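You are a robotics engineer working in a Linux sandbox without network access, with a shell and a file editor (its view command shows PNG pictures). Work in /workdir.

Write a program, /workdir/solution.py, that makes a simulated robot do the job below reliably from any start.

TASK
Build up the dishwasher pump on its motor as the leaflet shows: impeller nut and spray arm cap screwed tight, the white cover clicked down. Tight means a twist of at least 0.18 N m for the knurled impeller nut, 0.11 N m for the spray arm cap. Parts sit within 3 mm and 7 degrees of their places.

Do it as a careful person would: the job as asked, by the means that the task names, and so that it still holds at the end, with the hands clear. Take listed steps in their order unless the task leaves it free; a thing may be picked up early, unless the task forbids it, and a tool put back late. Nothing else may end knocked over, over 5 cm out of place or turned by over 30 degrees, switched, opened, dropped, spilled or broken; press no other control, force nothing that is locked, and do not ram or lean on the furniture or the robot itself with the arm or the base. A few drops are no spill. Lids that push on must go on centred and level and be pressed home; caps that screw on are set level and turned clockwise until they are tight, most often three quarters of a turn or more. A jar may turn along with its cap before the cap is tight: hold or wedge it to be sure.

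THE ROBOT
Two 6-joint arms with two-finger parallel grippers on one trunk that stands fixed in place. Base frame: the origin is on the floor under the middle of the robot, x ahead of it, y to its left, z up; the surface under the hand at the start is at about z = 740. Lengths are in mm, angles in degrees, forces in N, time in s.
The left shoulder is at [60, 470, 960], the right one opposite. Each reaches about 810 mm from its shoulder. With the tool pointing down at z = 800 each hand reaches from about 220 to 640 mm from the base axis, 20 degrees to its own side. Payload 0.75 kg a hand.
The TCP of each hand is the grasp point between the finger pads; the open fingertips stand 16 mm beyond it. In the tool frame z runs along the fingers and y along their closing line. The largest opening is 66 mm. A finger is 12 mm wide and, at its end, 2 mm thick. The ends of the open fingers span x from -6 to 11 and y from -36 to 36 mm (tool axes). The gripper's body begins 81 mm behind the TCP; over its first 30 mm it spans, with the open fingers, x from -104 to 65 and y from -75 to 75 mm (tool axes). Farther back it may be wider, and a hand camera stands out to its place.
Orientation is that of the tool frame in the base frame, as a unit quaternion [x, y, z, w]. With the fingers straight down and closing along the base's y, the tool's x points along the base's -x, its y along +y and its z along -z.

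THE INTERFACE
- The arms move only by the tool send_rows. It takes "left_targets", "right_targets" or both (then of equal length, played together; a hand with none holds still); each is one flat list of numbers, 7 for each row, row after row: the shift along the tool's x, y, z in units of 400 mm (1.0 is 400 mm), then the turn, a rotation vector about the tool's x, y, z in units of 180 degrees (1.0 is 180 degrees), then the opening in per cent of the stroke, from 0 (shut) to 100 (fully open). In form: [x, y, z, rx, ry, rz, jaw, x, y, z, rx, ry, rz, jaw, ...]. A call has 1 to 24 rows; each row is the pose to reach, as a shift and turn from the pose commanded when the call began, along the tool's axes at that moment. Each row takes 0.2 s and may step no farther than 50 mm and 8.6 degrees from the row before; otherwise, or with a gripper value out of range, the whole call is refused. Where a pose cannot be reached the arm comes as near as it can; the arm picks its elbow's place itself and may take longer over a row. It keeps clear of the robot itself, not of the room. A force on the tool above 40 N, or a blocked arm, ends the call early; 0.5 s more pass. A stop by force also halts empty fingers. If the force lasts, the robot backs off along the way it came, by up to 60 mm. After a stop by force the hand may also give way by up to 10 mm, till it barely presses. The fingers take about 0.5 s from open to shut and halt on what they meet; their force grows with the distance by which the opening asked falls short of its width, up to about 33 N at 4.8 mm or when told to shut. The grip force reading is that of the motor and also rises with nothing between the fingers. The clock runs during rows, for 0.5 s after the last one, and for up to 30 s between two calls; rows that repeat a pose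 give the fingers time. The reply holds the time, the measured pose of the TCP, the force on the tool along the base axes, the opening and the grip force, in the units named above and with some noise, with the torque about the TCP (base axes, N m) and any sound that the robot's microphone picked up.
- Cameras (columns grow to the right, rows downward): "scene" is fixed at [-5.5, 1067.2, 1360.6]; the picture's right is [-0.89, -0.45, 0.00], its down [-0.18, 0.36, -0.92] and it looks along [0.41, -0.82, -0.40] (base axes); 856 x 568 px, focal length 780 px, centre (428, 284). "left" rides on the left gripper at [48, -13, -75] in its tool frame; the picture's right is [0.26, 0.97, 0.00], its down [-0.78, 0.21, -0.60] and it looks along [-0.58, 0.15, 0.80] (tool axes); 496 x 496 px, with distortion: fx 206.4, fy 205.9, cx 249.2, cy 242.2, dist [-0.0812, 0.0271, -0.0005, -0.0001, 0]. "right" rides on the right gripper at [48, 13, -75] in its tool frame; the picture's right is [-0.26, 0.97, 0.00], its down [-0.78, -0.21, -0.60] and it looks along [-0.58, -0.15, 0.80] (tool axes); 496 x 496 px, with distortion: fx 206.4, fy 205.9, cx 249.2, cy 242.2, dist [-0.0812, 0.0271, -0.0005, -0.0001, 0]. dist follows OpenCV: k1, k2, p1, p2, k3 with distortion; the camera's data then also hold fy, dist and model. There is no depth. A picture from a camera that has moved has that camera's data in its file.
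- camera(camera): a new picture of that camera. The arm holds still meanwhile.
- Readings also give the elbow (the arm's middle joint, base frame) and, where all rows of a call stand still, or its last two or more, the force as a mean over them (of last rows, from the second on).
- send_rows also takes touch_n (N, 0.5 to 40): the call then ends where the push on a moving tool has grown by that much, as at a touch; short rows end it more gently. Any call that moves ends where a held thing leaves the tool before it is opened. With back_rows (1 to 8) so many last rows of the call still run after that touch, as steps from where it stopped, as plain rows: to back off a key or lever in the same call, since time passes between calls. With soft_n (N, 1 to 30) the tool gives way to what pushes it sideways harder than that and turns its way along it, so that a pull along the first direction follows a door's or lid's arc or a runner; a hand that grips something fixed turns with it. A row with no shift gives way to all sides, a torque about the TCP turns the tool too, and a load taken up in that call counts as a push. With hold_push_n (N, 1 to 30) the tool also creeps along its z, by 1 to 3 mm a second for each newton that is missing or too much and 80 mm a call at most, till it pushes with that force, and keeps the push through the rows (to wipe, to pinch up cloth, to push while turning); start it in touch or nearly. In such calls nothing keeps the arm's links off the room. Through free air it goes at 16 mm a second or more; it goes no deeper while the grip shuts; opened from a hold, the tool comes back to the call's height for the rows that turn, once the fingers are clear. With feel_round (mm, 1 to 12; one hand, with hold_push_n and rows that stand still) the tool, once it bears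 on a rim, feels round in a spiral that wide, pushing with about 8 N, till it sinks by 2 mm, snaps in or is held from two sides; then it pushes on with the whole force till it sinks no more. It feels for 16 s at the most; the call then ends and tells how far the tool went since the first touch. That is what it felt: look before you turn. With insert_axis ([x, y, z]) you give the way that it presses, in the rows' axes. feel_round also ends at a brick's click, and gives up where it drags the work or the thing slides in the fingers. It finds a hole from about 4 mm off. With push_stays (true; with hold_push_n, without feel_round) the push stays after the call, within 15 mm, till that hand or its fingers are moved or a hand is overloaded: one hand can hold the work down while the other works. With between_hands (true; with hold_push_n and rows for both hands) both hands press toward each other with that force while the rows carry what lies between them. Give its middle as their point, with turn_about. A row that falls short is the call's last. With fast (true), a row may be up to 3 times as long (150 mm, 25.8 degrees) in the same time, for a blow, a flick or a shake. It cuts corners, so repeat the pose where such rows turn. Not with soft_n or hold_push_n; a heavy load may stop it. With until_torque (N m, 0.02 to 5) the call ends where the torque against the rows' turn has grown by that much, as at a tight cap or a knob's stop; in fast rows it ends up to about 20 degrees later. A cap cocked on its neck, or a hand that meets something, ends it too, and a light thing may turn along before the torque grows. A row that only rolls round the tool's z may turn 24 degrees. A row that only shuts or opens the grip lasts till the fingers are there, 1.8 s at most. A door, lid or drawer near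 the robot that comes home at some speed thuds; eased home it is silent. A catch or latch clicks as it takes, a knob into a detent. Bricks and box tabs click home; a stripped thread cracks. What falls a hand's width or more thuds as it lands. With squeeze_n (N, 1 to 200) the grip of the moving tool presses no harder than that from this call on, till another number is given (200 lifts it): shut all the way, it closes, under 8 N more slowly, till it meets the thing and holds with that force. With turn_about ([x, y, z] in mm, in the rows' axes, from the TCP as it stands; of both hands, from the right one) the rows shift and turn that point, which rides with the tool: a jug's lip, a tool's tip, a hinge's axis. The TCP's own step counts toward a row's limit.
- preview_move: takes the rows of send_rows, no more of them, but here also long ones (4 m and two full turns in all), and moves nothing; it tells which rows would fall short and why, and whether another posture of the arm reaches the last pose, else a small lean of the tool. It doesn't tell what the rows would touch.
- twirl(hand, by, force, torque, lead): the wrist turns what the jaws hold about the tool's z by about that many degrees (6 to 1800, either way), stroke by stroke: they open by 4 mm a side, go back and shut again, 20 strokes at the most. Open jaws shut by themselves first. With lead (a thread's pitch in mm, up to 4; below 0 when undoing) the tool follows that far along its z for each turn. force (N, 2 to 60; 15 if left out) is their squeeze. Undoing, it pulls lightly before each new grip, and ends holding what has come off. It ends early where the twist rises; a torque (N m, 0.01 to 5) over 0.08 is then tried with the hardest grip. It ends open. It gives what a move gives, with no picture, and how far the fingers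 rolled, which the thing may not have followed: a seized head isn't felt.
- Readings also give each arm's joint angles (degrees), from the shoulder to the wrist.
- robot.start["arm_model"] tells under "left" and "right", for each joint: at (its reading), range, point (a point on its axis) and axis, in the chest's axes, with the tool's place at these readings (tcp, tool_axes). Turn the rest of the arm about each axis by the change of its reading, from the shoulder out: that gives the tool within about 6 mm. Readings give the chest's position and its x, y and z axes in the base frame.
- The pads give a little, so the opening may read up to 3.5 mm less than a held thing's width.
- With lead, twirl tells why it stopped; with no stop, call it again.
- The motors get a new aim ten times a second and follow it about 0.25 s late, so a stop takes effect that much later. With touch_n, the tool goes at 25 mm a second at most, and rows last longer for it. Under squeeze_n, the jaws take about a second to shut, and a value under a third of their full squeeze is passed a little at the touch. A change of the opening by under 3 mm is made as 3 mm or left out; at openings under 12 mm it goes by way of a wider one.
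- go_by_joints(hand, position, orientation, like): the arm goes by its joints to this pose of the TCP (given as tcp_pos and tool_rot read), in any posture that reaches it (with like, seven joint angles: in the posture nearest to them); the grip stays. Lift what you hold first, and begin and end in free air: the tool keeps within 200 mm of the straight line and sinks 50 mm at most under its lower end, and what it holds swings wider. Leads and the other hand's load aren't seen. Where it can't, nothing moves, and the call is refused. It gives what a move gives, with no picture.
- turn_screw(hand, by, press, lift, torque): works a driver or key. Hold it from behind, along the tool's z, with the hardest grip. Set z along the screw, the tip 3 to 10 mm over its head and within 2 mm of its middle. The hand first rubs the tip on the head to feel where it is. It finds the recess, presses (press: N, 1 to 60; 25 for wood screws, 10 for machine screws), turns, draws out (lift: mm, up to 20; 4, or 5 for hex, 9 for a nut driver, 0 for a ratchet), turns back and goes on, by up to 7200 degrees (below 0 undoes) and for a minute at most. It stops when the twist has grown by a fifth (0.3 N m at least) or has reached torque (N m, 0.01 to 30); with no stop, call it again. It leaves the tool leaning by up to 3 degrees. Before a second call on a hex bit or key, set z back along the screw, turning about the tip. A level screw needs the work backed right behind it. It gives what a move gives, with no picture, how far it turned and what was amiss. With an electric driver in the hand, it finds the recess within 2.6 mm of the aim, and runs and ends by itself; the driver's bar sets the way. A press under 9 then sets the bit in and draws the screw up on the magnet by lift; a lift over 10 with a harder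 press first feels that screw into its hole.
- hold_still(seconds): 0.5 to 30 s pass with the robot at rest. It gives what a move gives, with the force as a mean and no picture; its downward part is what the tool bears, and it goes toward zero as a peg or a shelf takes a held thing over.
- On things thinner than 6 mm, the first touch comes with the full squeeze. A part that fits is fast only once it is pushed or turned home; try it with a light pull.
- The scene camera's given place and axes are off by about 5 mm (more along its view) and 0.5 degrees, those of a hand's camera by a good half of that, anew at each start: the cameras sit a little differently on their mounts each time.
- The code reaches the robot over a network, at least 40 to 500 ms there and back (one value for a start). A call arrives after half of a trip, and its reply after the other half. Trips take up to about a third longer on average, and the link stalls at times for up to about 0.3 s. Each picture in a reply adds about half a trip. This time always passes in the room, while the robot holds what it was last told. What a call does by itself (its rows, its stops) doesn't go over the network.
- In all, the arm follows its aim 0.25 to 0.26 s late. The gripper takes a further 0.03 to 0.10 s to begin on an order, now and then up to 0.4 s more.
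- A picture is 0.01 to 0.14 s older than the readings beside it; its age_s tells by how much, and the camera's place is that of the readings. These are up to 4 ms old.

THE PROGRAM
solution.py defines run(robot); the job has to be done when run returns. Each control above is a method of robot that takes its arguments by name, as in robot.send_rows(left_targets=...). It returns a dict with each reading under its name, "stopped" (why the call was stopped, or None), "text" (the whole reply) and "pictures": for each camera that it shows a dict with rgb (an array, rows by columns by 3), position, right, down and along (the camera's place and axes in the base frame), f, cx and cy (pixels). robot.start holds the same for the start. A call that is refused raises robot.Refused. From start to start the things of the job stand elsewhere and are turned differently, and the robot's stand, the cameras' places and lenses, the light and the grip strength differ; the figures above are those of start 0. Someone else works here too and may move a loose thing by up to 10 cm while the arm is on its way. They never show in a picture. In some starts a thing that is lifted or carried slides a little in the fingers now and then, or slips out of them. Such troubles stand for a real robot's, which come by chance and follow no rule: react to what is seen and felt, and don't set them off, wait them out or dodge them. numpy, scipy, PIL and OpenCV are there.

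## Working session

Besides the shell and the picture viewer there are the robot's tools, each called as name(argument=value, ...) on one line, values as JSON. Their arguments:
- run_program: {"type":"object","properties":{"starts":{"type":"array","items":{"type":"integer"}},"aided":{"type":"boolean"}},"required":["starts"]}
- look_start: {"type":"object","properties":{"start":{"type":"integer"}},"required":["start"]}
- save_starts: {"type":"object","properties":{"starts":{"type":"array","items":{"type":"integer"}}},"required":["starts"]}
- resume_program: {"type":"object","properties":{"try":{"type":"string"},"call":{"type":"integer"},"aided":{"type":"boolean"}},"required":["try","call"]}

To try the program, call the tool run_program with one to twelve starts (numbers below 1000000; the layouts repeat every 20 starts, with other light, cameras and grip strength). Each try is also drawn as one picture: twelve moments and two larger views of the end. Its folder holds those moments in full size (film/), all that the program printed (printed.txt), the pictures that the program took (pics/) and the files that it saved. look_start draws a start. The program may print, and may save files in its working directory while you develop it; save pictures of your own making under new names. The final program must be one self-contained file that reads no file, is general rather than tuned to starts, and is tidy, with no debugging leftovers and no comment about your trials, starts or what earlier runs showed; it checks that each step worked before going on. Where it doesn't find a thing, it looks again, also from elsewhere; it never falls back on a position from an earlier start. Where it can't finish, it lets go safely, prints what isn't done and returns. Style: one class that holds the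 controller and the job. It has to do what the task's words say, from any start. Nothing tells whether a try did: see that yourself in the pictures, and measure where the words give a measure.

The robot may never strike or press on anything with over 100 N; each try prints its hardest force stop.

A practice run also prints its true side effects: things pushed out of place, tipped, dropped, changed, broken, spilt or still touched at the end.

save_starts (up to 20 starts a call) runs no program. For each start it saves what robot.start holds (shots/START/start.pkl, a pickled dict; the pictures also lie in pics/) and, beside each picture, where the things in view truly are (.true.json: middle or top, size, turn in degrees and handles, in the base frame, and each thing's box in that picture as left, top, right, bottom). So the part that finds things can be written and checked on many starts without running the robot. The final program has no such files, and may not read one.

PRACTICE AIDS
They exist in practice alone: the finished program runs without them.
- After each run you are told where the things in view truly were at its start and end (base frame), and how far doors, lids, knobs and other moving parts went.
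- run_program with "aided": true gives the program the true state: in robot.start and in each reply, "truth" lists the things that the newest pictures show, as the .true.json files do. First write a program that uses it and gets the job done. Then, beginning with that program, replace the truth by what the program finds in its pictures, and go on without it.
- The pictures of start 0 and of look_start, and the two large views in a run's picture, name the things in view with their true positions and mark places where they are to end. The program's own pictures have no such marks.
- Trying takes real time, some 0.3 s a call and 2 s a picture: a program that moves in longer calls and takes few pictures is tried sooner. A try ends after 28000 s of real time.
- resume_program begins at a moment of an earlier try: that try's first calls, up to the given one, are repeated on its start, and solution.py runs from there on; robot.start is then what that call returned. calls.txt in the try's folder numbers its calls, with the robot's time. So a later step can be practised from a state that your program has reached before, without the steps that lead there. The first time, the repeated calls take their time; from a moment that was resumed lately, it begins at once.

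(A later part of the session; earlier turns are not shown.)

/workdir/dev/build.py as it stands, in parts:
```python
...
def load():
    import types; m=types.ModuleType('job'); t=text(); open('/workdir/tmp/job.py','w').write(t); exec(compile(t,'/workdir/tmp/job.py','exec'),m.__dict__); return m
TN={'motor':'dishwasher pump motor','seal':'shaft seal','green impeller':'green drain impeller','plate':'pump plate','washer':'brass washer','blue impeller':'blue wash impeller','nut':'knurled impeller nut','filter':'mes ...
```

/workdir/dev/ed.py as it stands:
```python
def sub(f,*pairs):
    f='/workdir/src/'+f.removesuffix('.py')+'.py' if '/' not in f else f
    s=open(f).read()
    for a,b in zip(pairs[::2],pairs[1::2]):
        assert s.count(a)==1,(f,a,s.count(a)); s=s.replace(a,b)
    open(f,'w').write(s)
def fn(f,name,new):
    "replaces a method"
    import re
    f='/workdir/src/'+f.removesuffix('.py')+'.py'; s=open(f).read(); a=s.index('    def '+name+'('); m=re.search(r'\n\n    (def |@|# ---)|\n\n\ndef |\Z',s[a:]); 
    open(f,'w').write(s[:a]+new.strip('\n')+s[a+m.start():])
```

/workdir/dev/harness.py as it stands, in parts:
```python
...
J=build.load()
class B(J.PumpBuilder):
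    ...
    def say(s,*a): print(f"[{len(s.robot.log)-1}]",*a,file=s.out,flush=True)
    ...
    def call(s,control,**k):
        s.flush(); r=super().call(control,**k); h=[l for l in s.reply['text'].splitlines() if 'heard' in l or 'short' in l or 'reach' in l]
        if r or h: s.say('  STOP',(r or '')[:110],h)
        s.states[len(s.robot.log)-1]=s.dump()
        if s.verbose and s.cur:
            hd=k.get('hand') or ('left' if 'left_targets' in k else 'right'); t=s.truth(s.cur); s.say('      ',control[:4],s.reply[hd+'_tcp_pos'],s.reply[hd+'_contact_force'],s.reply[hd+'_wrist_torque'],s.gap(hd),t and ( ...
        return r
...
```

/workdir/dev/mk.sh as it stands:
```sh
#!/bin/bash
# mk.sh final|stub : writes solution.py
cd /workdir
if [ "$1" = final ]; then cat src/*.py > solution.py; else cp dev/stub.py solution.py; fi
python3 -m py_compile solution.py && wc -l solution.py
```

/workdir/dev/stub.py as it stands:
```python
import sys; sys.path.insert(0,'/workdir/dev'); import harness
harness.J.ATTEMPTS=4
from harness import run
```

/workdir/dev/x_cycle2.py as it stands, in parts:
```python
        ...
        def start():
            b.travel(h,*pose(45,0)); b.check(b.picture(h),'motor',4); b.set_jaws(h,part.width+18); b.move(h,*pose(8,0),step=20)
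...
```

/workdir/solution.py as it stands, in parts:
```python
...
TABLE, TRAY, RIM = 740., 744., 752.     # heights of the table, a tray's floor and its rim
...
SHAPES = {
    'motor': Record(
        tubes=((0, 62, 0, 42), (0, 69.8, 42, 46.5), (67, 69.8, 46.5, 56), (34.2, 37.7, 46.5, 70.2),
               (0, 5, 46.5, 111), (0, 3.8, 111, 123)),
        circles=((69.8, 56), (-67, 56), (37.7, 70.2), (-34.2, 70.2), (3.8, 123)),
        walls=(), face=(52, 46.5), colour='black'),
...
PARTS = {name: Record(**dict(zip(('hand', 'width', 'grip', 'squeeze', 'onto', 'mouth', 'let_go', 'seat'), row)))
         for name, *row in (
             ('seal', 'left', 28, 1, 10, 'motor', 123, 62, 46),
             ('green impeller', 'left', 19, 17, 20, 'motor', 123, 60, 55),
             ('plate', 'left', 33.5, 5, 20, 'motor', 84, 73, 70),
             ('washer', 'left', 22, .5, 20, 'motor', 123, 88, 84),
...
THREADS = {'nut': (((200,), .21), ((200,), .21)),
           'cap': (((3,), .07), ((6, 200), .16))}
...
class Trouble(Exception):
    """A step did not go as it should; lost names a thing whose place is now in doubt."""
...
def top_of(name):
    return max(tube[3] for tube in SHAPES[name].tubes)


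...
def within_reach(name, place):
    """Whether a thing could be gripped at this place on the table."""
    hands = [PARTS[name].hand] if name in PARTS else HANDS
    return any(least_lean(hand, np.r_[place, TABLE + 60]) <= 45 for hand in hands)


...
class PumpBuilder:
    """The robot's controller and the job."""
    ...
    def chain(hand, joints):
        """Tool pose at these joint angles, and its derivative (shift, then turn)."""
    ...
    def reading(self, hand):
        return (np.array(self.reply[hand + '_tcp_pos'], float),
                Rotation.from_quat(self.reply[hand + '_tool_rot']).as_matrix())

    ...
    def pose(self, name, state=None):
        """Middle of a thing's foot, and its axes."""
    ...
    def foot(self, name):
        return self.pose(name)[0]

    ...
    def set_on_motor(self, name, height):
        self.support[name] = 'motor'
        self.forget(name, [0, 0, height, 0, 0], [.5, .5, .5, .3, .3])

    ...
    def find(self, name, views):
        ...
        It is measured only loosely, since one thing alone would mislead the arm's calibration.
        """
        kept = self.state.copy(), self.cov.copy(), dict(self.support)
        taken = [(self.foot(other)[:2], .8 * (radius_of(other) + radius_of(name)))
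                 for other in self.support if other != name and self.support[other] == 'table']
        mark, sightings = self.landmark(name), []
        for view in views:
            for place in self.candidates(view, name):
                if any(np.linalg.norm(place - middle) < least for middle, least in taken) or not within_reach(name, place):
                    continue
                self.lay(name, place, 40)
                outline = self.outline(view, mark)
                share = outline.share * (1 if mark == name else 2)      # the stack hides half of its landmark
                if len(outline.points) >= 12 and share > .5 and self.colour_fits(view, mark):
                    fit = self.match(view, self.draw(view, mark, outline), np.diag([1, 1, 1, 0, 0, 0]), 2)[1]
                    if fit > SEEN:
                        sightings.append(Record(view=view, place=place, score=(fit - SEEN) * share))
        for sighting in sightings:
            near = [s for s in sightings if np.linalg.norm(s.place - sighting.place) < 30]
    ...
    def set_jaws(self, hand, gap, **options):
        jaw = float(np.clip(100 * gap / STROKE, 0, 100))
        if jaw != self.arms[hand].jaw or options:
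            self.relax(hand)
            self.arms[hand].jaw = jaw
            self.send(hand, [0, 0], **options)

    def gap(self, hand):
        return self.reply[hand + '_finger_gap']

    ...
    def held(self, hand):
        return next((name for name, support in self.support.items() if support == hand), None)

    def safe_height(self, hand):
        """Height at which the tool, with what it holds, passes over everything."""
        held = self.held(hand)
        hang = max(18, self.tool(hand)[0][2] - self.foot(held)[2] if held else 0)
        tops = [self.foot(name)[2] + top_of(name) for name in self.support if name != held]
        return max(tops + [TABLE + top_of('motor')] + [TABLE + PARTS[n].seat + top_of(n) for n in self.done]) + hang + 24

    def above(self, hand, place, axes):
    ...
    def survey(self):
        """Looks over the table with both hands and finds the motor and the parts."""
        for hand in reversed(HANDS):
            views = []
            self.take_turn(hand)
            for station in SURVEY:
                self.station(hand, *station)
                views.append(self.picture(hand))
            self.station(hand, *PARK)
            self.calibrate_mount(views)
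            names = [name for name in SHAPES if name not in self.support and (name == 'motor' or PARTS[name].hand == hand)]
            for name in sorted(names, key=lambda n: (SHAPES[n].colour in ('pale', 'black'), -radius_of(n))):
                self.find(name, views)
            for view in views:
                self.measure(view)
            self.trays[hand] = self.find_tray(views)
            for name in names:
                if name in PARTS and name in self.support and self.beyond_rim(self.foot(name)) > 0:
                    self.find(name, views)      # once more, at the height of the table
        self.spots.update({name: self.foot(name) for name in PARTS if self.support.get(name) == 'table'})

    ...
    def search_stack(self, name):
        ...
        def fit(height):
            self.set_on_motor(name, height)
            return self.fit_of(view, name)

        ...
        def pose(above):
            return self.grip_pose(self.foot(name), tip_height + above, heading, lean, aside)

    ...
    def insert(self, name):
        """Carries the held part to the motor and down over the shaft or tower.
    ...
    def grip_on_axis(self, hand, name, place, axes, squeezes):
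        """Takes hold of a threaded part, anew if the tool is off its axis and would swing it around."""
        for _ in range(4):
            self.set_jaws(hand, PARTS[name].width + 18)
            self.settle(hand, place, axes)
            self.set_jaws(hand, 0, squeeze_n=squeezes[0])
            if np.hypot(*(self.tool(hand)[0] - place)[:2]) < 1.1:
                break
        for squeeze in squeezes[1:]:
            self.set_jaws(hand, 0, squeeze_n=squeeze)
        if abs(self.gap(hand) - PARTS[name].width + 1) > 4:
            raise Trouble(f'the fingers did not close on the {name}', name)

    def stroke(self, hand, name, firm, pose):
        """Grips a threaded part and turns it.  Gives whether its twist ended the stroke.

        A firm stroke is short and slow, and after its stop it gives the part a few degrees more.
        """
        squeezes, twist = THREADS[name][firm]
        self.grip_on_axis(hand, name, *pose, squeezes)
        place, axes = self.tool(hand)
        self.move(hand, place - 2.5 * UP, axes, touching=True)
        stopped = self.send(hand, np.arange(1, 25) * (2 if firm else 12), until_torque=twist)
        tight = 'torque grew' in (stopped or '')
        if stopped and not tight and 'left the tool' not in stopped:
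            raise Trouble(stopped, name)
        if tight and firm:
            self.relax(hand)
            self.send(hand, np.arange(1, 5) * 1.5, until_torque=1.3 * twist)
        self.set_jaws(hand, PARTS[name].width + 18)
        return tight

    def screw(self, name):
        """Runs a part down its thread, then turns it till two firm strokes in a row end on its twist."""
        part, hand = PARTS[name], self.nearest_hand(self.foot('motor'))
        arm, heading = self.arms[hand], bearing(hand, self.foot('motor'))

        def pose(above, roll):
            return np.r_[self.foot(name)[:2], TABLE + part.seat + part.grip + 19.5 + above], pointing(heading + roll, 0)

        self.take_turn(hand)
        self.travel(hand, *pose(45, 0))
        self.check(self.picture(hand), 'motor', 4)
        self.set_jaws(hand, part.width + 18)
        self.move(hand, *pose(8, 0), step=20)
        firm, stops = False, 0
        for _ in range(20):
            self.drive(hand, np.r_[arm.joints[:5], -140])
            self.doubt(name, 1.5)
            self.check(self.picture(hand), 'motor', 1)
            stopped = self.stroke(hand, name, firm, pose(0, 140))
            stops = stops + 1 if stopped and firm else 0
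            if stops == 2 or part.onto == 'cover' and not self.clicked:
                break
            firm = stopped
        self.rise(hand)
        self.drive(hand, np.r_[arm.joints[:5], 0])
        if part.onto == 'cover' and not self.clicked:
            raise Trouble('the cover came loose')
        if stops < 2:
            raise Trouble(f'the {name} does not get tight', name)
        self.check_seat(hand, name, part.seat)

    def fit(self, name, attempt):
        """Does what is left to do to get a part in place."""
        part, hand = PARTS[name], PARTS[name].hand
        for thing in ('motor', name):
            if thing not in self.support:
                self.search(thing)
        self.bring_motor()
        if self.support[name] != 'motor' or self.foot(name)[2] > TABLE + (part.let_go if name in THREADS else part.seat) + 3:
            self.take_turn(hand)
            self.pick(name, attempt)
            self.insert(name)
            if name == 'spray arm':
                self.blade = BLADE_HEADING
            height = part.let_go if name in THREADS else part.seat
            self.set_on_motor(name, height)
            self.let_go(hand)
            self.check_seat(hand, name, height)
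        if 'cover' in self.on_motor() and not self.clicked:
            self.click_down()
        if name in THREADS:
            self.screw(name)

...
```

```bash
cd /workdir/dev && python3 - <<'E'
from ed import *
sub('c_vision','''                if any(np.linalg.norm(place - middle) < least for middle, least in taken) or not within_reach(name, place):
                    continue
''','''                crowded = any(np.linalg.norm(place - middle) < least for middle, least in taken)
                if crowded or not within_reach(name, place):
                    continue
''')
sub('d_motion','''        return max(tops + [TABLE + top_of('motor')] + [TABLE + PARTS[n].seat + top_of(n) for n in self.done]) + hang + 24
''','''        tops += [TABLE + top_of('motor')] + [TABLE + PARTS[name].seat + top_of(name) for name in self.done]
        return max(tops) + hang + 24
''','''            names = [name for name in SHAPES if name not in self.support and (name == 'motor' or PARTS[name].hand == hand)]
''','''            names = [name for name in SHAPES
                     if name not in self.support and (name == 'motor' or PARTS[name].hand == hand)]
''')
sub('e_job','''        if self.support[name] != 'motor' or self.foot(name)[2] > TABLE + (part.let_go if name in THREADS else part.seat) + 3:
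''','''        height = part.let_go if name in THREADS else part.seat
        if self.support[name] != 'motor' or self.foot(name)[2] > TABLE + height + 3:
''','''            height = part.let_go if name in THREADS else part.seat
            self.set_on_motor(name, height)
''','''            self.set_on_motor(name, height)
''','''Gives whether its twist ended the stroke.

        A firm''','''Gives how that ended: 'tight', 'slipped' or 'free'.

        A firm''','''        self.set_jaws(hand, PARTS[name].width + 18)
        return tight
''','''        outcome = 'tight' if tight else 'slipped' if self.gap(hand) < PARTS[name].width - 4 else 'free'
        self.set_jaws(hand, PARTS[name].width + 18)
        return outcome
''','''then turns it till two firm strokes in a row end on its twist''','''then turns it till two firm strokes have ended on its twist''',
'''            stopped = self.stroke(hand, name, firm, pose(0, 140))
            stops = stops + 1 if stopped and firm else 0
''','''            outcome = self.stroke(hand, name, firm, pose(0, 140))
            stops = 0 if outcome == 'free' else stops + (firm and outcome == 'tight')
''','''            firm = stopped
''','''            firm = outcome != 'free'
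''')
E
cat > drops.py <<'E'
"practice only: lets every part fall once on its way, to try the recovery"
import numpy as np, harness
from harness import B,J
class D(B):
    doom=None; dropped=(); chance=1
    def pick(s,name,attempt):
        s.doom=None
        if name not in s.dropped and s.rng.random()<s.chance: s.doom=int(s.rng.integers(0,8))
        s.dropped=(*s.dropped,name)
        super().pick(name,attempt)
    def lower(s,*a,**k):
        s.doom=None; return super().lower(*a,**k)
    def drive(s,hand,joints,touching=False):
        name=s.held(hand)
        if name and s.doom is not None:
            s.doom-=1
            if s.doom<0:
                s.doom=None; p,R=s.reading(hand); d=(s.chain(hand,joints)[0]-p)@R
                n=max(2,int(np.linalg.norm(d)/25)+1); k=s.rng.integers(n); g=(s.gap(hand)+3.2)/.66; h=s.foot(name)-s.foot('motor')
                rows=[float(x) for i in range(n) for x in (*(d*(i+1)/n/400),0,0,0,0 if i<k else g)]
                s.call('send_rows',**{hand+'_targets':rows})
                s.call('send_rows',**{hand+'_targets':[0,0,0,0,0,0,g]*3+[0,0,0,0,0,0,0]*2})
                s.say('DROP',name,'from',h); s.drop=name
                raise J.Trouble('dropped')
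        super().drive(hand,joints,touching)
    def search(s,name):
        try: super().search(name)
        finally:
            T=[(t['centre'],t['foot_top_z'],t['tilt']) for l in s.robot.log[-40:] for t in (l[2].get('truth') or []) if t['name']==harness.TN[name]]
            s.say('LIES',name,*T[-2 if 'ring' in name else -1:])
def run(robot):
    harness.B=D; D.rng=np.random.default_rng(int(robot.start['left_tcp_pos'][0]*10)+SEED); harness.run(robot,D.run)
SEED=0
E
cat > stub_drop.py <<'E'
import sys; sys.path.insert(0,'/workdir/dev'); import harness
harness.J.ATTEMPTS=3; harness.J.PumpBuilder.start_afresh=lambda s:None
from drops import run
E
cp stub_drop.py ../solution.py; cd ..; python3 -c "import solution"; cat dev/rec.py dev/build.py; python3 - <<'E'
import pickle
L=pickle.load(open('/workdir/runs/063_start116/rec.pkl','rb'))
print(L[197][2]['text']); print(L[197][2]['truth'][:3])
E
```

```text
import pickle
class Rec:
    "wraps the robot, records every reply"
    def __init__(s,r): s._r=r; s.start=r.start; s.Refused=r.Refused; s.log=[('start',{},r.start)]
    def __getattr__(s,n):
        f=getattr(s._r,n)
        def g(**kw):
            r=f(**kw); s.log.append((n,kw,r)); return r
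        return g
    def save(s): pickle.dump(s.log,open('rec.pkl','wb'))
import glob
def text(): return ''.join(open(f).read() for f in sorted(glob.glob('/workdir/src/*.py')))
def load():
    import types; m=types.ModuleType('job'); t=text(); open('/workdir/tmp/job.py','w').write(t); exec(compile(t,'/workdir/tmp/job.py','exec'),m.__dict__); return m
TN={'motor':'dishwasher pump motor','seal':'shaft seal','green impeller':'green drain impeller','plate':'pump plate','washer':'brass washer','blue impeller':'blue wash impeller','nut':'knurled impeller nut','filter':'mesh filter','cover':'pump cover','lower ring':'red bearing ring','upper ring':'red bearing ring','spray arm':'spray arm','cap':'spray arm cap'}
clock: 231.6
left_tcp_pos: [358.4, 211.4, 905.7]
left_tool_rot: [0.324, 0.944, 0.001, 0.063]
left_contact_force: [-0.7, 0.5, -1.0]
left_wrist_torque: [-0.02, -0.06, -0.01]
left_finger_gap: 5.0
left_grasp_force: 0.0
left_joint angles: [42.4, 9.4, 0.0, 108.8, -3.7, 55.3, 6.3]
left_elbow: [139.9, 397.1, 1245.9]
right_tcp_pos: [298.5, -421.4, 1001.4]
right_tool_rot: [-0.1, 0.979, 0.017, 0.178]
right_contact_force: [-0.5, -0.6, 1.1]
right_wrist_torque: [0.01, 0.02, 0.01]
right_finger_gap: 66.0
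right_grasp_force: 0.1
right_joint angles: [11.6, -34.8, 0.0, 134.8, -0.1, 59.4, 0.0]
right_elbow: [-60.1, -495.0, 1239.9]
chest position: [0.1, -0.1, 960.0]
chest axes: [[1.0, 0.0, 0.0], [0.0, 1.0, 0.0], [0.0, 0.0, 1.0]]
heard: thud
stopped (left hand): the held thing left the tool; the commanded pose is now the measured one
[{'name': 'dishwasher pump motor', 'centre': [341.0, 20.0, 801.0], 'size': [140.0, 140.0, 123.0], 'yaw': 106.0, 'tilt': 0, 'foot_top_z': [740.0, 863.0]}, {'name': 'shaft seal', 'centre': [341.0, 20.0, 791.0], 'size': [28.0, 28.0, 9.0], 'yaw': -103.0, 'tilt': 0, 'foot_top_z': [786.0, 795.0]}, {'name': 'green drain impeller', 'centre': [341.0, 20.0, 810.0], 'size': [58.0, 58.0, 29.0], 'yaw': -3.0, 'tilt': 0, 'foot_top_z': [795.0, 824.0]}]
```

run_program(starts=[120,121,123,124,126,128,129,132], aided=true)

```text
start 120: the program ran to its end; ended at 416 s after 382 calls; force stops 1, the hardest at 40 N; side effects: none; picture: runs/064_start120/film.png
truly, at the start (base frame, mm): dishwasher pump motor middle [613.0, -53.0, 801.0], turned 12.0 degrees; shaft seal middle [410.0, 107.0, 748.0], turned -90.0 degrees; green drain impeller middle [420.0, 187.0, 758.0], turned -90.0 degrees; pump plate middle [435.0, 297.0, 750.0], turned -90.0 degrees; brass washer middle [480.0, 107.0, 748.0], turned -90.0 degrees; blue wash impeller middle [565.0, 137.0, 754.0], turned -90.0 degrees; mesh filter middle [609.0, 304.0, 766.0], turned -16.0 degrees; red bearing ring middle [498.0, -249.0, 748.0], turned -89.0 degrees; red bearing ring middle [464.0, -352.0, 748.0], turned 59.0 degrees; spray arm middle [532.0, -434.0, 753.0], turned 1.0 degrees; knurled impeller nut middle [645.0, 137.0, 750.0], turned -90.0 degrees; pump cover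 middle [609.0, -287.0, 795.0], turned -89.0 degrees; spray arm cap middle [419.0, -291.0, 757.0], turned -89.0 degrees; wide pump tray middle [525.0, 222.0, 746.0], turned -90.0 degrees
truly, at the end (base frame, mm): dishwasher pump motor middle [396.0, -54.0, 801.0], turned 3.0 degrees; green drain impeller middle [396.0, -54.0, 809.0], turned -112.0 degrees; pump plate middle [399.0, -52.0, 827.0], turned -143.0 degrees; brass washer middle [434.0, 11.0, 744.0], turned -96.0 degrees; blue wash impeller middle [565.0, 137.0, 754.0], turned -90.0 degrees; mesh filter middle [609.0, 304.0, 766.0], turned -16.0 degrees; red bearing ring middle [498.0, -249.0, 748.0], turned -89.0 degrees; red bearing ring middle [464.0, -352.0, 748.0], turned 59.0 degrees; spray arm middle [532.0, -434.0, 753.0], turned 1.0 degrees; knurled impeller nut middle [645.0, 137.0, 750.0], turned -90.0 degrees; pump cover middle [609.0, -287.0, 795.0], turned -89.0 degrees; spray arm cap middle [419.0, -291.0, 757.0], turned -89.0 degrees; spray arm tray middle [530.0, -349.0, 746.0], turned -89.0 degrees; wide pump tray middle [525.0, 222.0, 746.0], turned -90.0 degrees
113 seal: dropped
189 green impeller: dropped
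262 plate: dropped
340 washer: dropped
366 washer: stopped (left hand): the force on the tool passed its limit at 40 N (the readings are from after the stop); the commanded pose is now the measured one
375 washer: the washer is not where it was
Giving up: the washer could not be fitted
Not done: washer, blue impeller, nut, filter, cover, lower ring, spray arm, upper ring, cap
calls 383 clock 416.3 cpu 32

start 121: the program ran to its end; ended at 499 s after 472 calls; force stops 0; side effects: none; picture: runs/064_start121/film.png
truly, at the start (base frame, mm): dishwasher pump motor middle [593.0, 70.0, 801.0], turned -84.0 degrees; shaft seal middle [410.0, 207.0, 748.0], turned -90.0 degrees; green drain impeller middle [420.0, 287.0, 758.0], turned -90.0 degrees; pump plate middle [447.0, 389.0, 750.0], turned -70.0 degrees; brass washer middle [480.0, 207.0, 748.0], turned -90.0 degrees; blue wash impeller middle [565.0, 237.0, 754.0], turned -90.0 degrees; mesh filter middle [595.0, 387.0, 766.0], turned -90.0 degrees; red bearing ring middle [503.0, -133.0, 748.0], turned -97.0 degrees; red bearing ring middle [409.0, -240.0, 748.0], turned 59.0 degrees; spray arm middle [511.0, -321.0, 753.0], turned -7.0 degrees; knurled impeller nut middle [645.0, 237.0, 750.0], turned -90.0 degrees; pump cover middle [607.0, -186.0, 795.0], turned -97.0 degrees; spray arm cap middle [419.0, -164.0, 757.0], turned -97.0 degrees; wide pump tray middle [525.0, 322.0, 746.0], turned -90.0 degrees; spray arm tray middle [521.0, -236.0, 746.0], turned -97.0 degrees
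truly, at the end (base frame, mm): dishwasher pump motor middle [387.0, 47.0, 801.0], turned -65.0 degrees; pump plate middle [387.0, 47.0, 816.0], turned -104.0 degrees; brass washer middle [387.0, 47.0, 828.0], turned -110.0 degrees; blue wash impeller middle [477.0, 140.0, 757.0], turned -100.0 degrees; mesh filter middle [595.0, 387.0, 766.0], turned -90.0 degrees; red bearing ring middle [503.0, -133.0, 748.0], turned -97.0 degrees; red bearing ring middle [409.0, -240.0, 748.0], turned 59.0 degrees; spray arm middle [511.0, -321.0, 753.0], turned -7.0 degrees; knurled impeller nut middle [645.0, 237.0, 750.0], turned -90.0 degrees; pump cover middle [607.0, -186.0, 795.0], turned -97.0 degrees; spray arm cap middle [419.0, -164.0, 757.0], turned -97.0 degrees; wide pump tray middle [525.0, 322.0, 746.0], turned -90.0 degrees; spray arm tray middle [521.0, -236.0, 746.0], turned -97.0 degrees; ginger tin middle [485.0, -685.0, 778.0], turned -95.0 degrees; nutmeg tin middle [565.0, -685.0, 778.0], turned -84.0 degrees
155 green impeller: dropped
234 plate: dropped
305 washer: dropped
384 blue impeller: dropped
427 blue impeller: the blue impeller is nowhere to be seen
467 blue impeller: the blue impeller is nowhere to be seen
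Giving up: the blue impeller could not be fitted
Not done: blue impeller, nut, filter, cover, lower ring, spray arm, upper ring, cap
calls 473 clock 499.2 cpu 45

start 123: the program ran to its end; ended at 279 s after 267 calls; force stops 0; side effects: none; picture: runs/064_start123/film.png
truly, at the start (base frame, mm): dishwasher pump motor middle [474.0, 49.0, 801.0], turned 25.0 degrees; shaft seal middle [310.0, 207.0, 748.0], turned -90.0 degrees; green drain impeller middle [308.0, 295.0, 758.0], turned -109.0 degrees; pump plate middle [340.0, 411.0, 750.0], turned 39.0 degrees; brass washer middle [380.0, 207.0, 748.0], turned -90.0 degrees; blue wash impeller middle [465.0, 237.0, 754.0], turned -90.0 degrees; mesh filter middle [495.0, 387.0, 766.0], turned -90.0 degrees; red bearing ring middle [395.0, -127.0, 748.0], turned -90.0 degrees; red bearing ring middle [421.0, -409.0, 744.0], turned 161.0 degrees; spray arm middle [425.0, -312.0, 753.0], turned 0.0 degrees; knurled impeller nut middle [545.0, 237.0, 750.0], turned -90.0 degrees; pump cover middle [505.0, -167.0, 795.0], turned -90.0 degrees; spray arm cap middle [315.0, -167.0, 757.0], turned -90.0 degrees; wide pump tray middle [425.0, 322.0, 746.0], turned -90.0 degrees; spray arm tray middle [425.0, -227.0, 746.0], turned -90.0 degrees; swivel spout middle [650.0, 605.0, 792.0], turned -90.0 degrees
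truly, at the end (base frame, mm): dishwasher pump motor middle [331.0, 17.0, 801.0], turned 66.0 degrees; shaft seal middle [331.0, 17.0, 791.0], turned -104.0 degrees; green drain impeller middle [318.0, 186.0, 763.0], turned -117.0 degrees; pump plate middle [340.0, 411.0, 750.0], turned 39.0 degrees; brass washer middle [380.0, 207.0, 748.0], turned -90.0 degrees; blue wash impeller middle [465.0, 237.0, 754.0], turned -90.0 degrees; mesh filter middle [495.0, 387.0, 766.0], turned -90.0 degrees; red bearing ring middle [395.0, -127.0, 748.0], turned -90.0 degrees; red bearing ring middle [421.0, -409.0, 744.0], turned 161.0 degrees; spray arm middle [425.0, -312.0, 753.0], turned 0.0 degrees; knurled impeller nut middle [545.0, 237.0, 750.0], turned -90.0 degrees; pump cover middle [505.0, -167.0, 795.0], turned -90.0 degrees; spray arm cap middle [315.0, -167.0, 757.0], turned -90.0 degrees; wide pump tray middle [425.0, 322.0, 746.0], turned -90.0 degrees; spray arm tray middle [425.0, -227.0, 746.0], turned -90.0 degrees; ginger tin middle [385.0, -685.0, 778.0], turned -95.0 degrees
100 seal: dropped
184 green impeller: dropped
229 green impeller: the green impeller is nowhere to be seen
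262 green impeller: the green impeller is nowhere to be seen
Giving up: the green impeller could not be fitted
Not done: green impeller, plate, washer, blue impeller, nut, filter, cover, lower ring, spray arm, upper ring, cap
calls 268 clock 278.7 cpu 40

start 124: the program ran to its end; ended at 1407 s after 1112 calls; force stops 0; side effects: washer arm was dropped, not set down; washer cover was dropped, not set down; washer filter was dropped, not set down; picture: runs/064_start124/film.png
truly, at the start (base frame, mm): dishwasher pump motor middle [585.0, 112.0, 801.0], turned -6.0 degrees; shaft seal middle [416.0, 272.0, 748.0], turned -90.0 degrees; green drain impeller middle [427.0, 352.0, 758.0], turned -90.0 degrees; pump plate middle [455.0, 493.0, 750.0], turned 69.0 degrees; brass washer middle [486.0, 272.0, 748.0], turned -90.0 degrees; blue wash impeller middle [571.0, 301.0, 754.0], turned -90.0 degrees; mesh filter middle [629.0, 460.0, 766.0], turned 161.0 degrees; red bearing ring middle [493.0, -86.0, 748.0], turned -88.0 degrees; red bearing ring middle [495.0, -161.0, 748.0], turned -88.0 degrees; spray arm middle [528.0, -270.0, 753.0], turned 2.0 degrees; knurled impeller nut middle [651.0, 301.0, 750.0], turned -90.0 degrees; pump cover middle [604.0, -123.0, 795.0], turned -88.0 degrees; spray arm cap middle [414.0, -128.0, 757.0], turned -88.0 degrees; spray arm tray middle [526.0, -185.0, 746.0], turned -88.0 degrees; wide pump tray middle [532.0, 386.0, 746.0], turned -90.0 degrees
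truly, at the end (base frame, mm): dishwasher pump motor middle [397.0, 59.0, 801.0], turned 28.0 degrees; mesh filter middle [397.0, 58.0, 809.0], turned 110.0 degrees; red bearing ring middle [493.0, -86.0, 748.0], turned -88.0 degrees; red bearing ring middle [397.0, 59.0, 876.0], turned -66.0 degrees; spray arm middle [531.0, -271.0, 753.0], turned 2.0 degrees; knurled impeller nut middle [397.0, 59.0, 858.0], turned 139.0 degrees; pump cover middle [397.0, 59.0, 865.0], turned -64.0 degrees; spray arm cap middle [414.0, -128.0, 757.0], turned -88.0 degrees; wide pump tray middle [532.0, 387.0, 746.0], turned -90.0 degrees; ginger tin middle [485.0, -635.0, 778.0], turned -95.0 degrees; nutmeg tin middle [565.0, -635.0, 778.0], turned -84.0 degrees; spray arm tray middle [526.0, -185.0, 746.0], turned -88.0 degrees
108 seal: dropped
192 green impeller: dropped
270 plate: dropped
344 washer: dropped
418 blue impeller: dropped
495 nut: dropped
683 filter: dropped
773 cover: dropped
882 lower ring: dropped
964 spray arm: dropped
1008 spray arm: the motor is not where it was
1083 spray arm: the motor is not where it was
Giving up: the spray arm could not be fitted
Not done: spray arm, upper ring, cap
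calls 1113 clock 1407.0 cpu 58

start 126: the program ran to its end; ended at 730 s after 567 calls; force stops 0; side effects: none; picture: runs/064_start126/film.png
truly, at the start (base frame, mm): dishwasher pump motor middle [444.0, 47.0, 801.0], turned -112.0 degrees; shaft seal middle [318.0, 221.0, 748.0], turned -90.0 degrees; green drain impeller middle [351.0, 294.0, 758.0], turned 59.0 degrees; pump plate middle [325.0, 427.0, 750.0], turned 42.0 degrees; brass washer middle [388.0, 221.0, 748.0], turned -90.0 degrees; blue wash impeller middle [473.0, 251.0, 754.0], turned -90.0 degrees; mesh filter middle [497.0, 418.0, 766.0], turned -32.0 degrees; red bearing ring middle [376.0, -141.0, 748.0], turned -87.0 degrees; red bearing ring middle [368.0, -258.0, 748.0], turned -174.0 degrees; spray arm middle [415.0, -324.0, 753.0], turned 3.0 degrees; knurled impeller nut middle [553.0, 251.0, 750.0], turned -90.0 degrees; pump cover middle [488.0, -176.0, 795.0], turned -87.0 degrees; spray arm cap middle [298.0, -184.0, 757.0], turned -87.0 degrees; spray arm tray middle [411.0, -239.0, 746.0], turned -87.0 degrees; wide pump tray middle [433.0, 336.0, 746.0], turned -90.0 degrees; pump leaflet middle [720.0, 48.0, 873.0], turned -90.0 degrees
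truly, at the end (base frame, mm): dishwasher pump motor middle [329.0, 8.0, 801.0], turned -89.0 degrees; pump plate middle [329.0, 8.0, 816.0], turned -9.0 degrees; blue wash impeller middle [329.0, 9.0, 842.0], turned -121.0 degrees; mesh filter middle [497.0, 418.0, 766.0], turned -32.0 degrees; red bearing ring middle [376.0, -141.0, 748.0], turned -87.0 degrees; red bearing ring middle [368.0, -258.0, 748.0], turned -174.0 degrees; spray arm middle [415.0, -324.0, 753.0], turned 3.0 degrees; knurled impeller nut middle [428.0, 150.0, 753.0], turned -129.0 degrees; pump cover middle [488.0, -176.0, 795.0], turned -87.0 degrees; spray arm cap middle [298.0, -184.0, 757.0], turned -87.0 degrees; wide pump tray middle [433.0, 336.0, 746.0], turned -90.0 degrees; spray arm tray middle [411.0, -239.0, 746.0], turned -87.0 degrees; ginger tin middle [385.0, -685.0, 778.0], turned -95.0 degrees; nutmeg tin middle [465.0, -685.0, 778.0], turned -84.0 degrees; moving label middle [605.0, -665.0, 815.0], turned -90.0 degrees
95 seal: dropped
175 green impeller: dropped
257 plate: dropped
334 washer: dropped
406 blue impeller: dropped
484 nut: dropped
527 nut: the nut is nowhere to be seen
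562 nut: the nut is nowhere to be seen
Giving up: the nut could not be fitted
Not done: nut, filter, cover, lower ring, spray arm, upper ring, cap
calls 568 clock 729.5 cpu 49

start 128: the program ran to its end; ended at 1213 s after 1205 calls; force stops 1, the hardest at 40 N; side effects: none; picture: runs/064_start128/film.png
truly, at the start (base frame, mm): dishwasher pump motor middle [372.0, 11.0, 801.0], turned -97.0 degrees; shaft seal middle [321.0, 179.0, 748.0], turned -92.0 degrees; green drain impeller middle [391.0, 270.0, 758.0], turned -63.0 degrees; pump plate middle [366.0, 398.0, 750.0], turned -50.0 degrees; brass washer middle [391.0, 177.0, 748.0], turned -92.0 degrees; blue wash impeller middle [476.0, 205.0, 754.0], turned -92.0 degrees; mesh filter middle [510.0, 354.0, 766.0], turned -92.0 degrees; red bearing ring middle [373.0, -165.0, 748.0], turned -91.0 degrees; red bearing ring middle [322.0, -278.0, 748.0], turned 25.0 degrees; spray arm middle [399.0, -351.0, 753.0], turned -1.0 degrees; knurled impeller nut middle [556.0, 203.0, 750.0], turned -92.0 degrees; pump cover middle [482.0, -208.0, 795.0], turned -91.0 degrees; spray arm cap middle [292.0, -204.0, 757.0], turned -91.0 degrees; spray arm tray middle [401.0, -266.0, 746.0], turned -91.0 degrees; wide pump tray middle [439.0, 291.0, 746.0], turned -92.0 degrees
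truly, at the end (base frame, mm): dishwasher pump motor middle [336.0, 13.0, 801.0], turned -84.0 degrees; pump plate middle [336.0, 14.0, 816.0], turned -96.0 degrees; mesh filter middle [336.0, 13.0, 809.0], turned -126.0 degrees; red bearing ring middle [336.0, 14.0, 876.0], turned 119.0 degrees; red bearing ring middle [336.0, 13.0, 902.0], turned 49.0 degrees; spray arm middle [336.0, 14.0, 889.0], turned 17.0 degrees; knurled impeller nut middle [336.0, 13.0, 858.0], turned -140.0 degrees; pump cover middle [336.0, 13.0, 865.0], turned -63.0 degrees; spray arm cap middle [361.0, -154.0, 760.0], turned -7.0 degrees; spray arm tray middle [401.0, -266.0, 746.0], turned -91.0 degrees; wide pump tray middle [439.0, 291.0, 746.0], turned -91.0 degrees; ginger tin middle [385.0, -735.0, 778.0], turned -95.0 degrees; nutmeg tin middle [465.0, -735.0, 778.0], turned -84.0 degrees; swivel spout middle [650.0, 555.0, 792.0], turned -90.0 degrees; nylon bearing ring middle [555.0, 655.0, 744.0], turned -90.0 degrees
87 seal: dropped
164 green impeller: dropped
239 plate: dropped
316 washer: dropped
390 blue impeller: dropped
459 nut: dropped
666 filter: dropped
754 cover: dropped
864 lower ring: dropped
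880 lower ring: stopped (right hand): the force on the tool passed its limit at 40 N (the readings are from after the stop); the commanded pose is now the measured one
961 spray arm: dropped
1038 upper ring: dropped
1119 cap: dropped
1162 cap: the cap is nowhere to be seen
1200 cap: the cap is nowhere to be seen
Giving up: the cap could not be fitted
Not done: cap
calls 1206 clock 1212.7 cpu 71

start 129: the program ran to its end; ended at 394 s after 396 calls; force stops 2, the hardest at 42 N; side effects: none; picture: runs/064_start129/film.png
truly, at the start (base frame, mm): dishwasher pump motor middle [505.0, -94.0, 801.0], turned 87.0 degrees; shaft seal middle [365.0, 66.0, 748.0], turned -90.0 degrees; green drain impeller middle [391.0, 154.0, 758.0], turned -71.0 degrees; pump plate middle [381.0, 269.0, 750.0], turned 31.0 degrees; brass washer middle [435.0, 65.0, 748.0], turned -90.0 degrees; blue wash impeller middle [520.0, 95.0, 754.0], turned -90.0 degrees; mesh filter middle [552.0, 258.0, 766.0], turned 40.0 degrees; red bearing ring middle [435.0, -293.0, 748.0], turned -88.0 degrees; red bearing ring middle [407.0, -404.0, 748.0], turned 163.0 degrees; spray arm middle [471.0, -477.0, 753.0], turned 2.0 degrees; knurled impeller nut middle [600.0, 94.0, 750.0], turned -90.0 degrees; pump cover middle [546.0, -330.0, 795.0], turned -88.0 degrees; spray arm cap middle [357.0, -335.0, 757.0], turned -88.0 degrees; spray arm tray middle [468.0, -392.0, 746.0], turned -88.0 degrees; wide pump tray middle [481.0, 180.0, 746.0], turned -90.0 degrees
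truly, at the end (base frame, mm): dishwasher pump motor middle [346.0, -56.0, 801.0], turned 42.0 degrees; green drain impeller middle [345.0, -56.0, 810.0], turned -96.0 degrees; pump plate middle [345.0, -57.0, 816.0], turned -4.0 degrees; brass washer middle [394.0, 2.0, 744.0], turned -13.0 degrees; blue wash impeller middle [520.0, 95.0, 754.0], turned -90.0 degrees; mesh filter middle [552.0, 258.0, 766.0], turned 40.0 degrees; red bearing ring middle [435.0, -293.0, 748.0], turned -88.0 degrees; red bearing ring middle [407.0, -404.0, 748.0], turned 163.0 degrees; spray arm middle [471.0, -477.0, 753.0], turned 2.0 degrees; knurled impeller nut middle [600.0, 94.0, 750.0], turned -90.0 degrees; pump cover middle [546.0, -330.0, 795.0], turned -88.0 degrees; spray arm cap middle [357.0, -335.0, 757.0], turned -88.0 degrees; spray arm tray middle [468.0, -392.0, 746.0], turned -88.0 degrees; wide pump tray middle [481.0, 180.0, 746.0], turned -90.0 degrees; swivel spout middle [700.0, 455.0, 792.0], turned -90.0 degrees
111 seal: dropped
190 green impeller: dropped
276 plate: dropped
354 washer: dropped
373 washer: stopped (left hand): the force on the tool passed its limit at 40 N (the readings are from after the stop); the commanded pose is now the measured one
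386 washer: stopped (left hand): the force on the tool passed its limit at 42 N (the readings are from after the stop); the commanded pose is now the measured one
Giving up: the washer could not be fitted
Not done: washer, blue impeller, nut, filter, cover, lower ring, spray arm, upper ring, cap
calls 397 clock 393.9 cpu 35

start 132: the program ran to its end; ended at 592 s after 462 calls; force stops 0; side effects: none; picture: runs/064_start132/film.png
truly, at the start (base frame, mm): dishwasher pump motor middle [424.0, -51.0, 801.0], turned 142.0 degrees; shaft seal middle [369.0, 115.0, 748.0], turned -89.0 degrees; green drain impeller middle [364.0, 213.0, 758.0], turned -83.0 degrees; pump plate middle [391.0, 305.0, 750.0], turned -89.0 degrees; brass washer middle [439.0, 116.0, 748.0], turned -89.0 degrees; blue wash impeller middle [523.0, 147.0, 754.0], turned -89.0 degrees; mesh filter middle [574.0, 292.0, 766.0], turned 150.0 degrees; red bearing ring middle [461.0, -235.0, 748.0], turned -90.0 degrees; red bearing ring middle [351.0, -333.0, 748.0], turned 12.0 degrees; spray arm middle [499.0, -450.0, 753.0], turned -169.0 degrees; knurled impeller nut middle [603.0, 148.0, 750.0], turned -89.0 degrees; pump cover middle [571.0, -274.0, 795.0], turned -90.0 degrees; spray arm cap middle [381.0, -275.0, 757.0], turned -90.0 degrees; wide pump tray middle [482.0, 232.0, 746.0], turned -89.0 degrees
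truly, at the end (base frame, mm): dishwasher pump motor middle [345.0, -17.0, 801.0], turned 131.0 degrees; pump plate middle [344.0, -17.0, 816.0], turned -123.0 degrees; brass washer middle [344.0, -17.0, 828.0], turned -105.0 degrees; blue wash impeller middle [473.0, 123.0, 754.0], turned 23.0 degrees; mesh filter middle [574.0, 292.0, 766.0], turned 150.0 degrees; red bearing ring middle [461.0, -235.0, 748.0], turned -90.0 degrees; red bearing ring middle [351.0, -333.0, 748.0], turned 12.0 degrees; spray arm middle [499.0, -450.0, 753.0], turned -169.0 degrees; knurled impeller nut middle [603.0, 148.0, 750.0], turned -89.0 degrees; pump cover middle [571.0, -274.0, 795.0], turned -90.0 degrees; spray arm cap middle [381.0, -275.0, 757.0], turned -90.0 degrees; spray arm tray middle [492.0, -335.0, 746.0], turned -90.0 degrees; wide pump tray middle [482.0, 232.0, 746.0], turned -89.0 degrees; nylon bearing ring middle [605.0, 605.0, 744.0], turned -90.0 degrees; ginger tin middle [435.0, -785.0, 778.0], turned -95.0 degrees
142 green impeller: dropped
223 plate: dropped
295 washer: dropped
375 blue impeller: dropped
419 blue impeller: the blue impeller is nowhere to be seen
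457 blue impeller: the blue impeller is nowhere to be seen
Giving up: the blue impeller could not be fitted
Not done: blue impeller, nut, filter, cover, lower ring, spray arm, upper ring, cap
calls 463 clock 591.5 cpu 47
```

```bash
cd /workdir; for r in runs/064_*; do echo "== $r"; grep -E 'DROP|LIES|TROUBLE' $r/trace.txt | grep -v 'TROUBLE dropped' | cut -c1-130; done
```

```text
== runs/064_start120
[113] DROP seal from [ 15.3 160.7  21.9]
[124] LIES seal ([410.0, 107.0, 748.0], [744.0, 753.0], 0)
[189] DROP green impeller from [ 26.4 239.8  22.5]
[200] LIES green impeller ([421.0, 186.0, 758.0], [744.0, 773.0], 0)
[262] DROP plate from [ 40.5 350.1   4.5]
[274] LIES plate ([435.0, 297.0, 750.0], [744.0, 757.0], 0)
[340] DROP washer from [ 41.   80.4 145.5]
[353] LIES washer ([434.0, 11.0, 744.0], [740.0, 748.0], 0)
[366] TROUBLE stopped (left hand): the force on the tool passed its limit at 40 N (the readings are from after the stop); the comm
[375] TROUBLE the washer is not where it was
== runs/064_start121
[155] DROP green impeller from [ 34.1 239.4  74.1]
[164] LIES green impeller ([420.0, 286.0, 758.0], [744.0, 773.0], 0)
[234] DROP plate from [ 40.8 229.2 144.7]
[243] LIES plate ([423.0, 254.0, 750.0], [744.0, 757.0], 0)
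[305] DROP washer from [ 94.8 159.3  40.1]
[315] LIES washer ([482.0, 206.0, 748.0], [744.0, 752.0], 0)
[384] DROP blue impeller from [119.1 126.1 145. ]
[427] TROUBLE the blue impeller is nowhere to be seen
[427] LIES blue impeller ([477.0, 140.0, 757.0], [739.0, 775.0], 14)
[467] TROUBLE the blue impeller is nowhere to be seen
[467] LIES blue impeller ([477.0, 140.0, 757.0], [739.0, 775.0], 14)
== runs/064_start123
[100] DROP seal from [-21.3 189.5  38.8]
[111] LIES seal ([310.0, 207.0, 748.0], [744.0, 753.0], 0)
[184] DROP green impeller from [-15.5 187.  146.3]
[229] TROUBLE the green impeller is nowhere to be seen
[229] LIES green impeller ([318.0, 186.0, 763.0], [742.0, 784.0], 10)
[262] TROUBLE the green impeller is nowhere to be seen
[262] LIES green impeller ([318.0, 186.0, 763.0], [742.0, 784.0], 10)
== runs/064_start124
[108] DROP seal from [ 20.6 212.7 146.5]
[117] LIES seal ([415.0, 228.0, 756.0], [752.0, 761.0], 0)
[192] DROP green impeller from [ 30.5 292.1 111.2]
[201] LIES green impeller ([427.0, 351.0, 758.0], [744.0, 773.0], 0)
[270] DROP plate from [ 60.1 435.  111.5]
[279] LIES plate ([455.0, 494.0, 750.0], [744.0, 757.0], 0)
[344] DROP washer from [ 91.6 212.8  40.4]
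[354] LIES washer ([488.0, 272.0, 748.0], [744.0, 752.0], 0)
[418] DROP blue impeller from [175.7 242.8 147.5]
[427] LIES blue impeller ([571.0, 301.0, 754.0], [744.0, 764.0], 0)
[495] DROP nut from [ 82.9  81.4 144.3]
[506] LIES nut ([482.0, 147.0, 746.0], [740.0, 752.0], 0)
[683] DROP filter from [231.7 402.1 110.6]
[692] LIES filter ([628.0, 461.0, 766.0], [744.0, 789.0], 0)
[773] DROP cover from [ 198.4 -188.   146.7]
[783] LIES cover ([591.0, -129.0, 795.0], [744.0, 846.0], 0)
[882] DROP lower ring from [ 100.3 -222.7  200.1]
[892] LIES lower ring ([493.0, -86.0, 748.0], [744.0, 752.0], 0) ([497.0, -164.0, 748.0], [744.0, 752.0], 0)
[964] DROP spray arm from [ 129.6 -329.6  158.8]
[974] LIES spray arm ([527.0, -273.0, 753.0], [744.0, 762.0], 0)
[1008] TROUBLE the motor is not where it was
[1041] LIES motor ([397.0, 59.0, 801.0], [740.0, 863.0], 0)
[1049] LIES spray arm ([529.0, -272.0, 753.0], [744.0, 762.0], 0)
[1083] TROUBLE the motor is not where it was
== runs/064_start126
[95] DROP seal from [-11.3 210.5  21.6]
[106] LIES seal ([321.0, 217.0, 748.0], [744.0, 753.0], 0)
[175] DROP green impeller from [ 23.  284.   76.7]
[184] LIES green impeller ([354.0, 292.0, 758.0], [744.0, 773.0], 0)
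[257] DROP plate from [ -5.  417.7  21.4]
[268] LIES plate ([326.0, 426.0, 750.0], [744.0, 757.0], 0)
[334] DROP washer from [ 58.4 211.6 112.1]
[343] LIES washer ([390.0, 217.0, 748.0], [744.0, 752.0], 0)
[406] DROP blue impeller from [143.8 243.9 110.9]
[415] LIES blue impeller ([474.0, 251.0, 754.0], [744.0, 764.0], 0)
[484] DROP nut from [148.7 162.9 145.6]
[527] TROUBLE the nut is nowhere to be seen
[527] LIES nut ([428.0, 150.0, 753.0], [735.0, 771.0], 90)
[562] TROUBLE the nut is nowhere to be seen
[562] LIES nut ([428.0, 150.0, 753.0], [735.0, 771.0], 90)
== runs/064_start128
[87] DROP seal from [-13.4 162.6 148.3]
[98] LIES seal ([329.0, 99.0, 744.0], [740.0, 749.0], 180)
[164] DROP green impeller from [ 55.7 256.9  39.4]
[174] LIES green impeller ([391.0, 270.0, 758.0], [744.0, 773.0], 0)
[239] DROP plate from [ 30.6 384.4  21.4]
[250] LIES plate ([366.0, 397.0, 750.0], [744.0, 757.0], 0)
[316] DROP washer from [ 55.  163.6 147.3]
[327] LIES washer ([392.0, 174.0, 748.0], [744.0, 752.0], 0)
[390] DROP blue impeller from [142.  191.4  75. ]
[399] LIES blue impeller ([478.0, 204.0, 754.0], [744.0, 764.0], 0)
[459] DROP nut from [220.5 190.5   4. ]
[484] LIES nut ([563.0, 200.0, 750.0], [744.0, 756.0], 0)
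[666] DROP filter from [172.6 343.2 148.2]
[675] LIES filter ([485.0, 313.0, 766.0], [744.0, 789.0], 0)
[754] DROP cover from [ 147.4 -222.   111.8]
[764] LIES cover ([483.0, -210.0, 795.0], [744.0, 846.0], 0)
[864] DROP lower ring from [ 19.8 -89.9 197.6]
[877] LIES lower ring ([379.0, -68.0, 744.0], [740.0, 748.0], 180) ([322.0, -278.0, 748.0], [744.0, 752.0], 0)
[880] TROUBLE stopped (right hand): the force on the tool passed its limit at 40 N (the readings are from after the stop); the com
[961] DROP spray arm from [  62.9 -364.8  200.9]
[972] LIES spray arm ([394.0, -333.0, 753.0], [744.0, 762.0], 0)
[1038] DROP upper ring from [ -13.7 -291.     4.8]
[1051] LIES upper ring ([336.0, 14.0, 876.0], [872.0, 880.0], 180) ([322.0, -279.0, 748.0], [744.0, 752.0], 0)
[1119] DROP cap from [ -44.1 -215.5  201.3]
[1162] TROUBLE the cap is nowhere to be seen
[1162] LIES cap ([361.0, -154.0, 760.0], [735.0, 784.0], 146)
[1200] TROUBLE the cap is nowhere to be seen
[1200] LIES cap ([361.0, -154.0, 760.0], [735.0, 784.0], 146)
== runs/064_start129
[111] DROP seal from [ 21.2 120.4 147.2]
[122] LIES seal ([369.0, 49.0, 748.0], [744.0, 753.0], 0)
[190] DROP green impeller from [ 47.5 210.2  22.1]
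[201] LIES green impeller ([393.0, 154.0, 758.0], [744.0, 773.0], 0)
[276] DROP plate from [ 25.3 218.9 146.9]
[285] LIES plate ([362.0, 75.0, 755.0], [743.0, 766.0], 5)
[354] DROP washer from [ 90.3 121.8 147. ]
[365] LIES washer ([394.0, 2.0, 744.0], [740.0, 748.0], 180)
[373] TROUBLE stopped (left hand): the force on the tool passed its limit at 40 N (the readings are from after the stop); the comm
[386] TROUBLE stopped (left hand): the force on the tool passed its limit at 42 N (the readings are from after the stop); the comm
== runs/064_start132
[142] DROP green impeller from [ 22.  228.4  21.3]
[153] LIES green impeller ([365.0, 211.0, 758.0], [744.0, 773.0], 0)
[223] DROP plate from [ 49.4 321.  147.3]
[232] LIES plate ([391.0, 304.0, 750.0], [744.0, 757.0], 0)
[295] DROP washer from [ 95.8 132.2   3.8]
[307] LIES washer ([438.0, 116.0, 748.0], [744.0, 752.0], 0)
[375] DROP blue impeller from [ 57.7  57.  143.9]
[419] TROUBLE the blue impeller is nowhere to be seen
[419] LIES blue impeller ([473.0, 123.0, 754.0], [744.0, 764.0], 180)
[457] TROUBLE the blue impeller is nowhere to be seen
[457] LIES blue impeller ([473.0, 123.0, 754.0], [744.0, 764.0], 180)
```

```bash
cd /workdir && dev/mk.sh stub; python3 - <<'E'
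import pickle
for r,g,s in (('047_start1',240,247),('063_start116',188,197),('063_start116',371,373),('063_start116',772,779),('063_start111',807,811),('063_start111',839,840)):
    L=pickle.load(open(f'/workdir/runs/{r}/rec.pkl','rb')); print(r,[round(L[i][2]['clock']-L[g][2]['clock'],1) for i in (s-1,s) if 'clock' in L[i][2]])
E
```

```text
3 solution.py
047_start1 [5.4, 6.2]
063_start116 [9.1, 10.0]
063_start116 [1.1, 2.0]
063_start116 [6.3, 7.5]
063_start111 [3.7]
063_start111 [0.0, 0.9]
```

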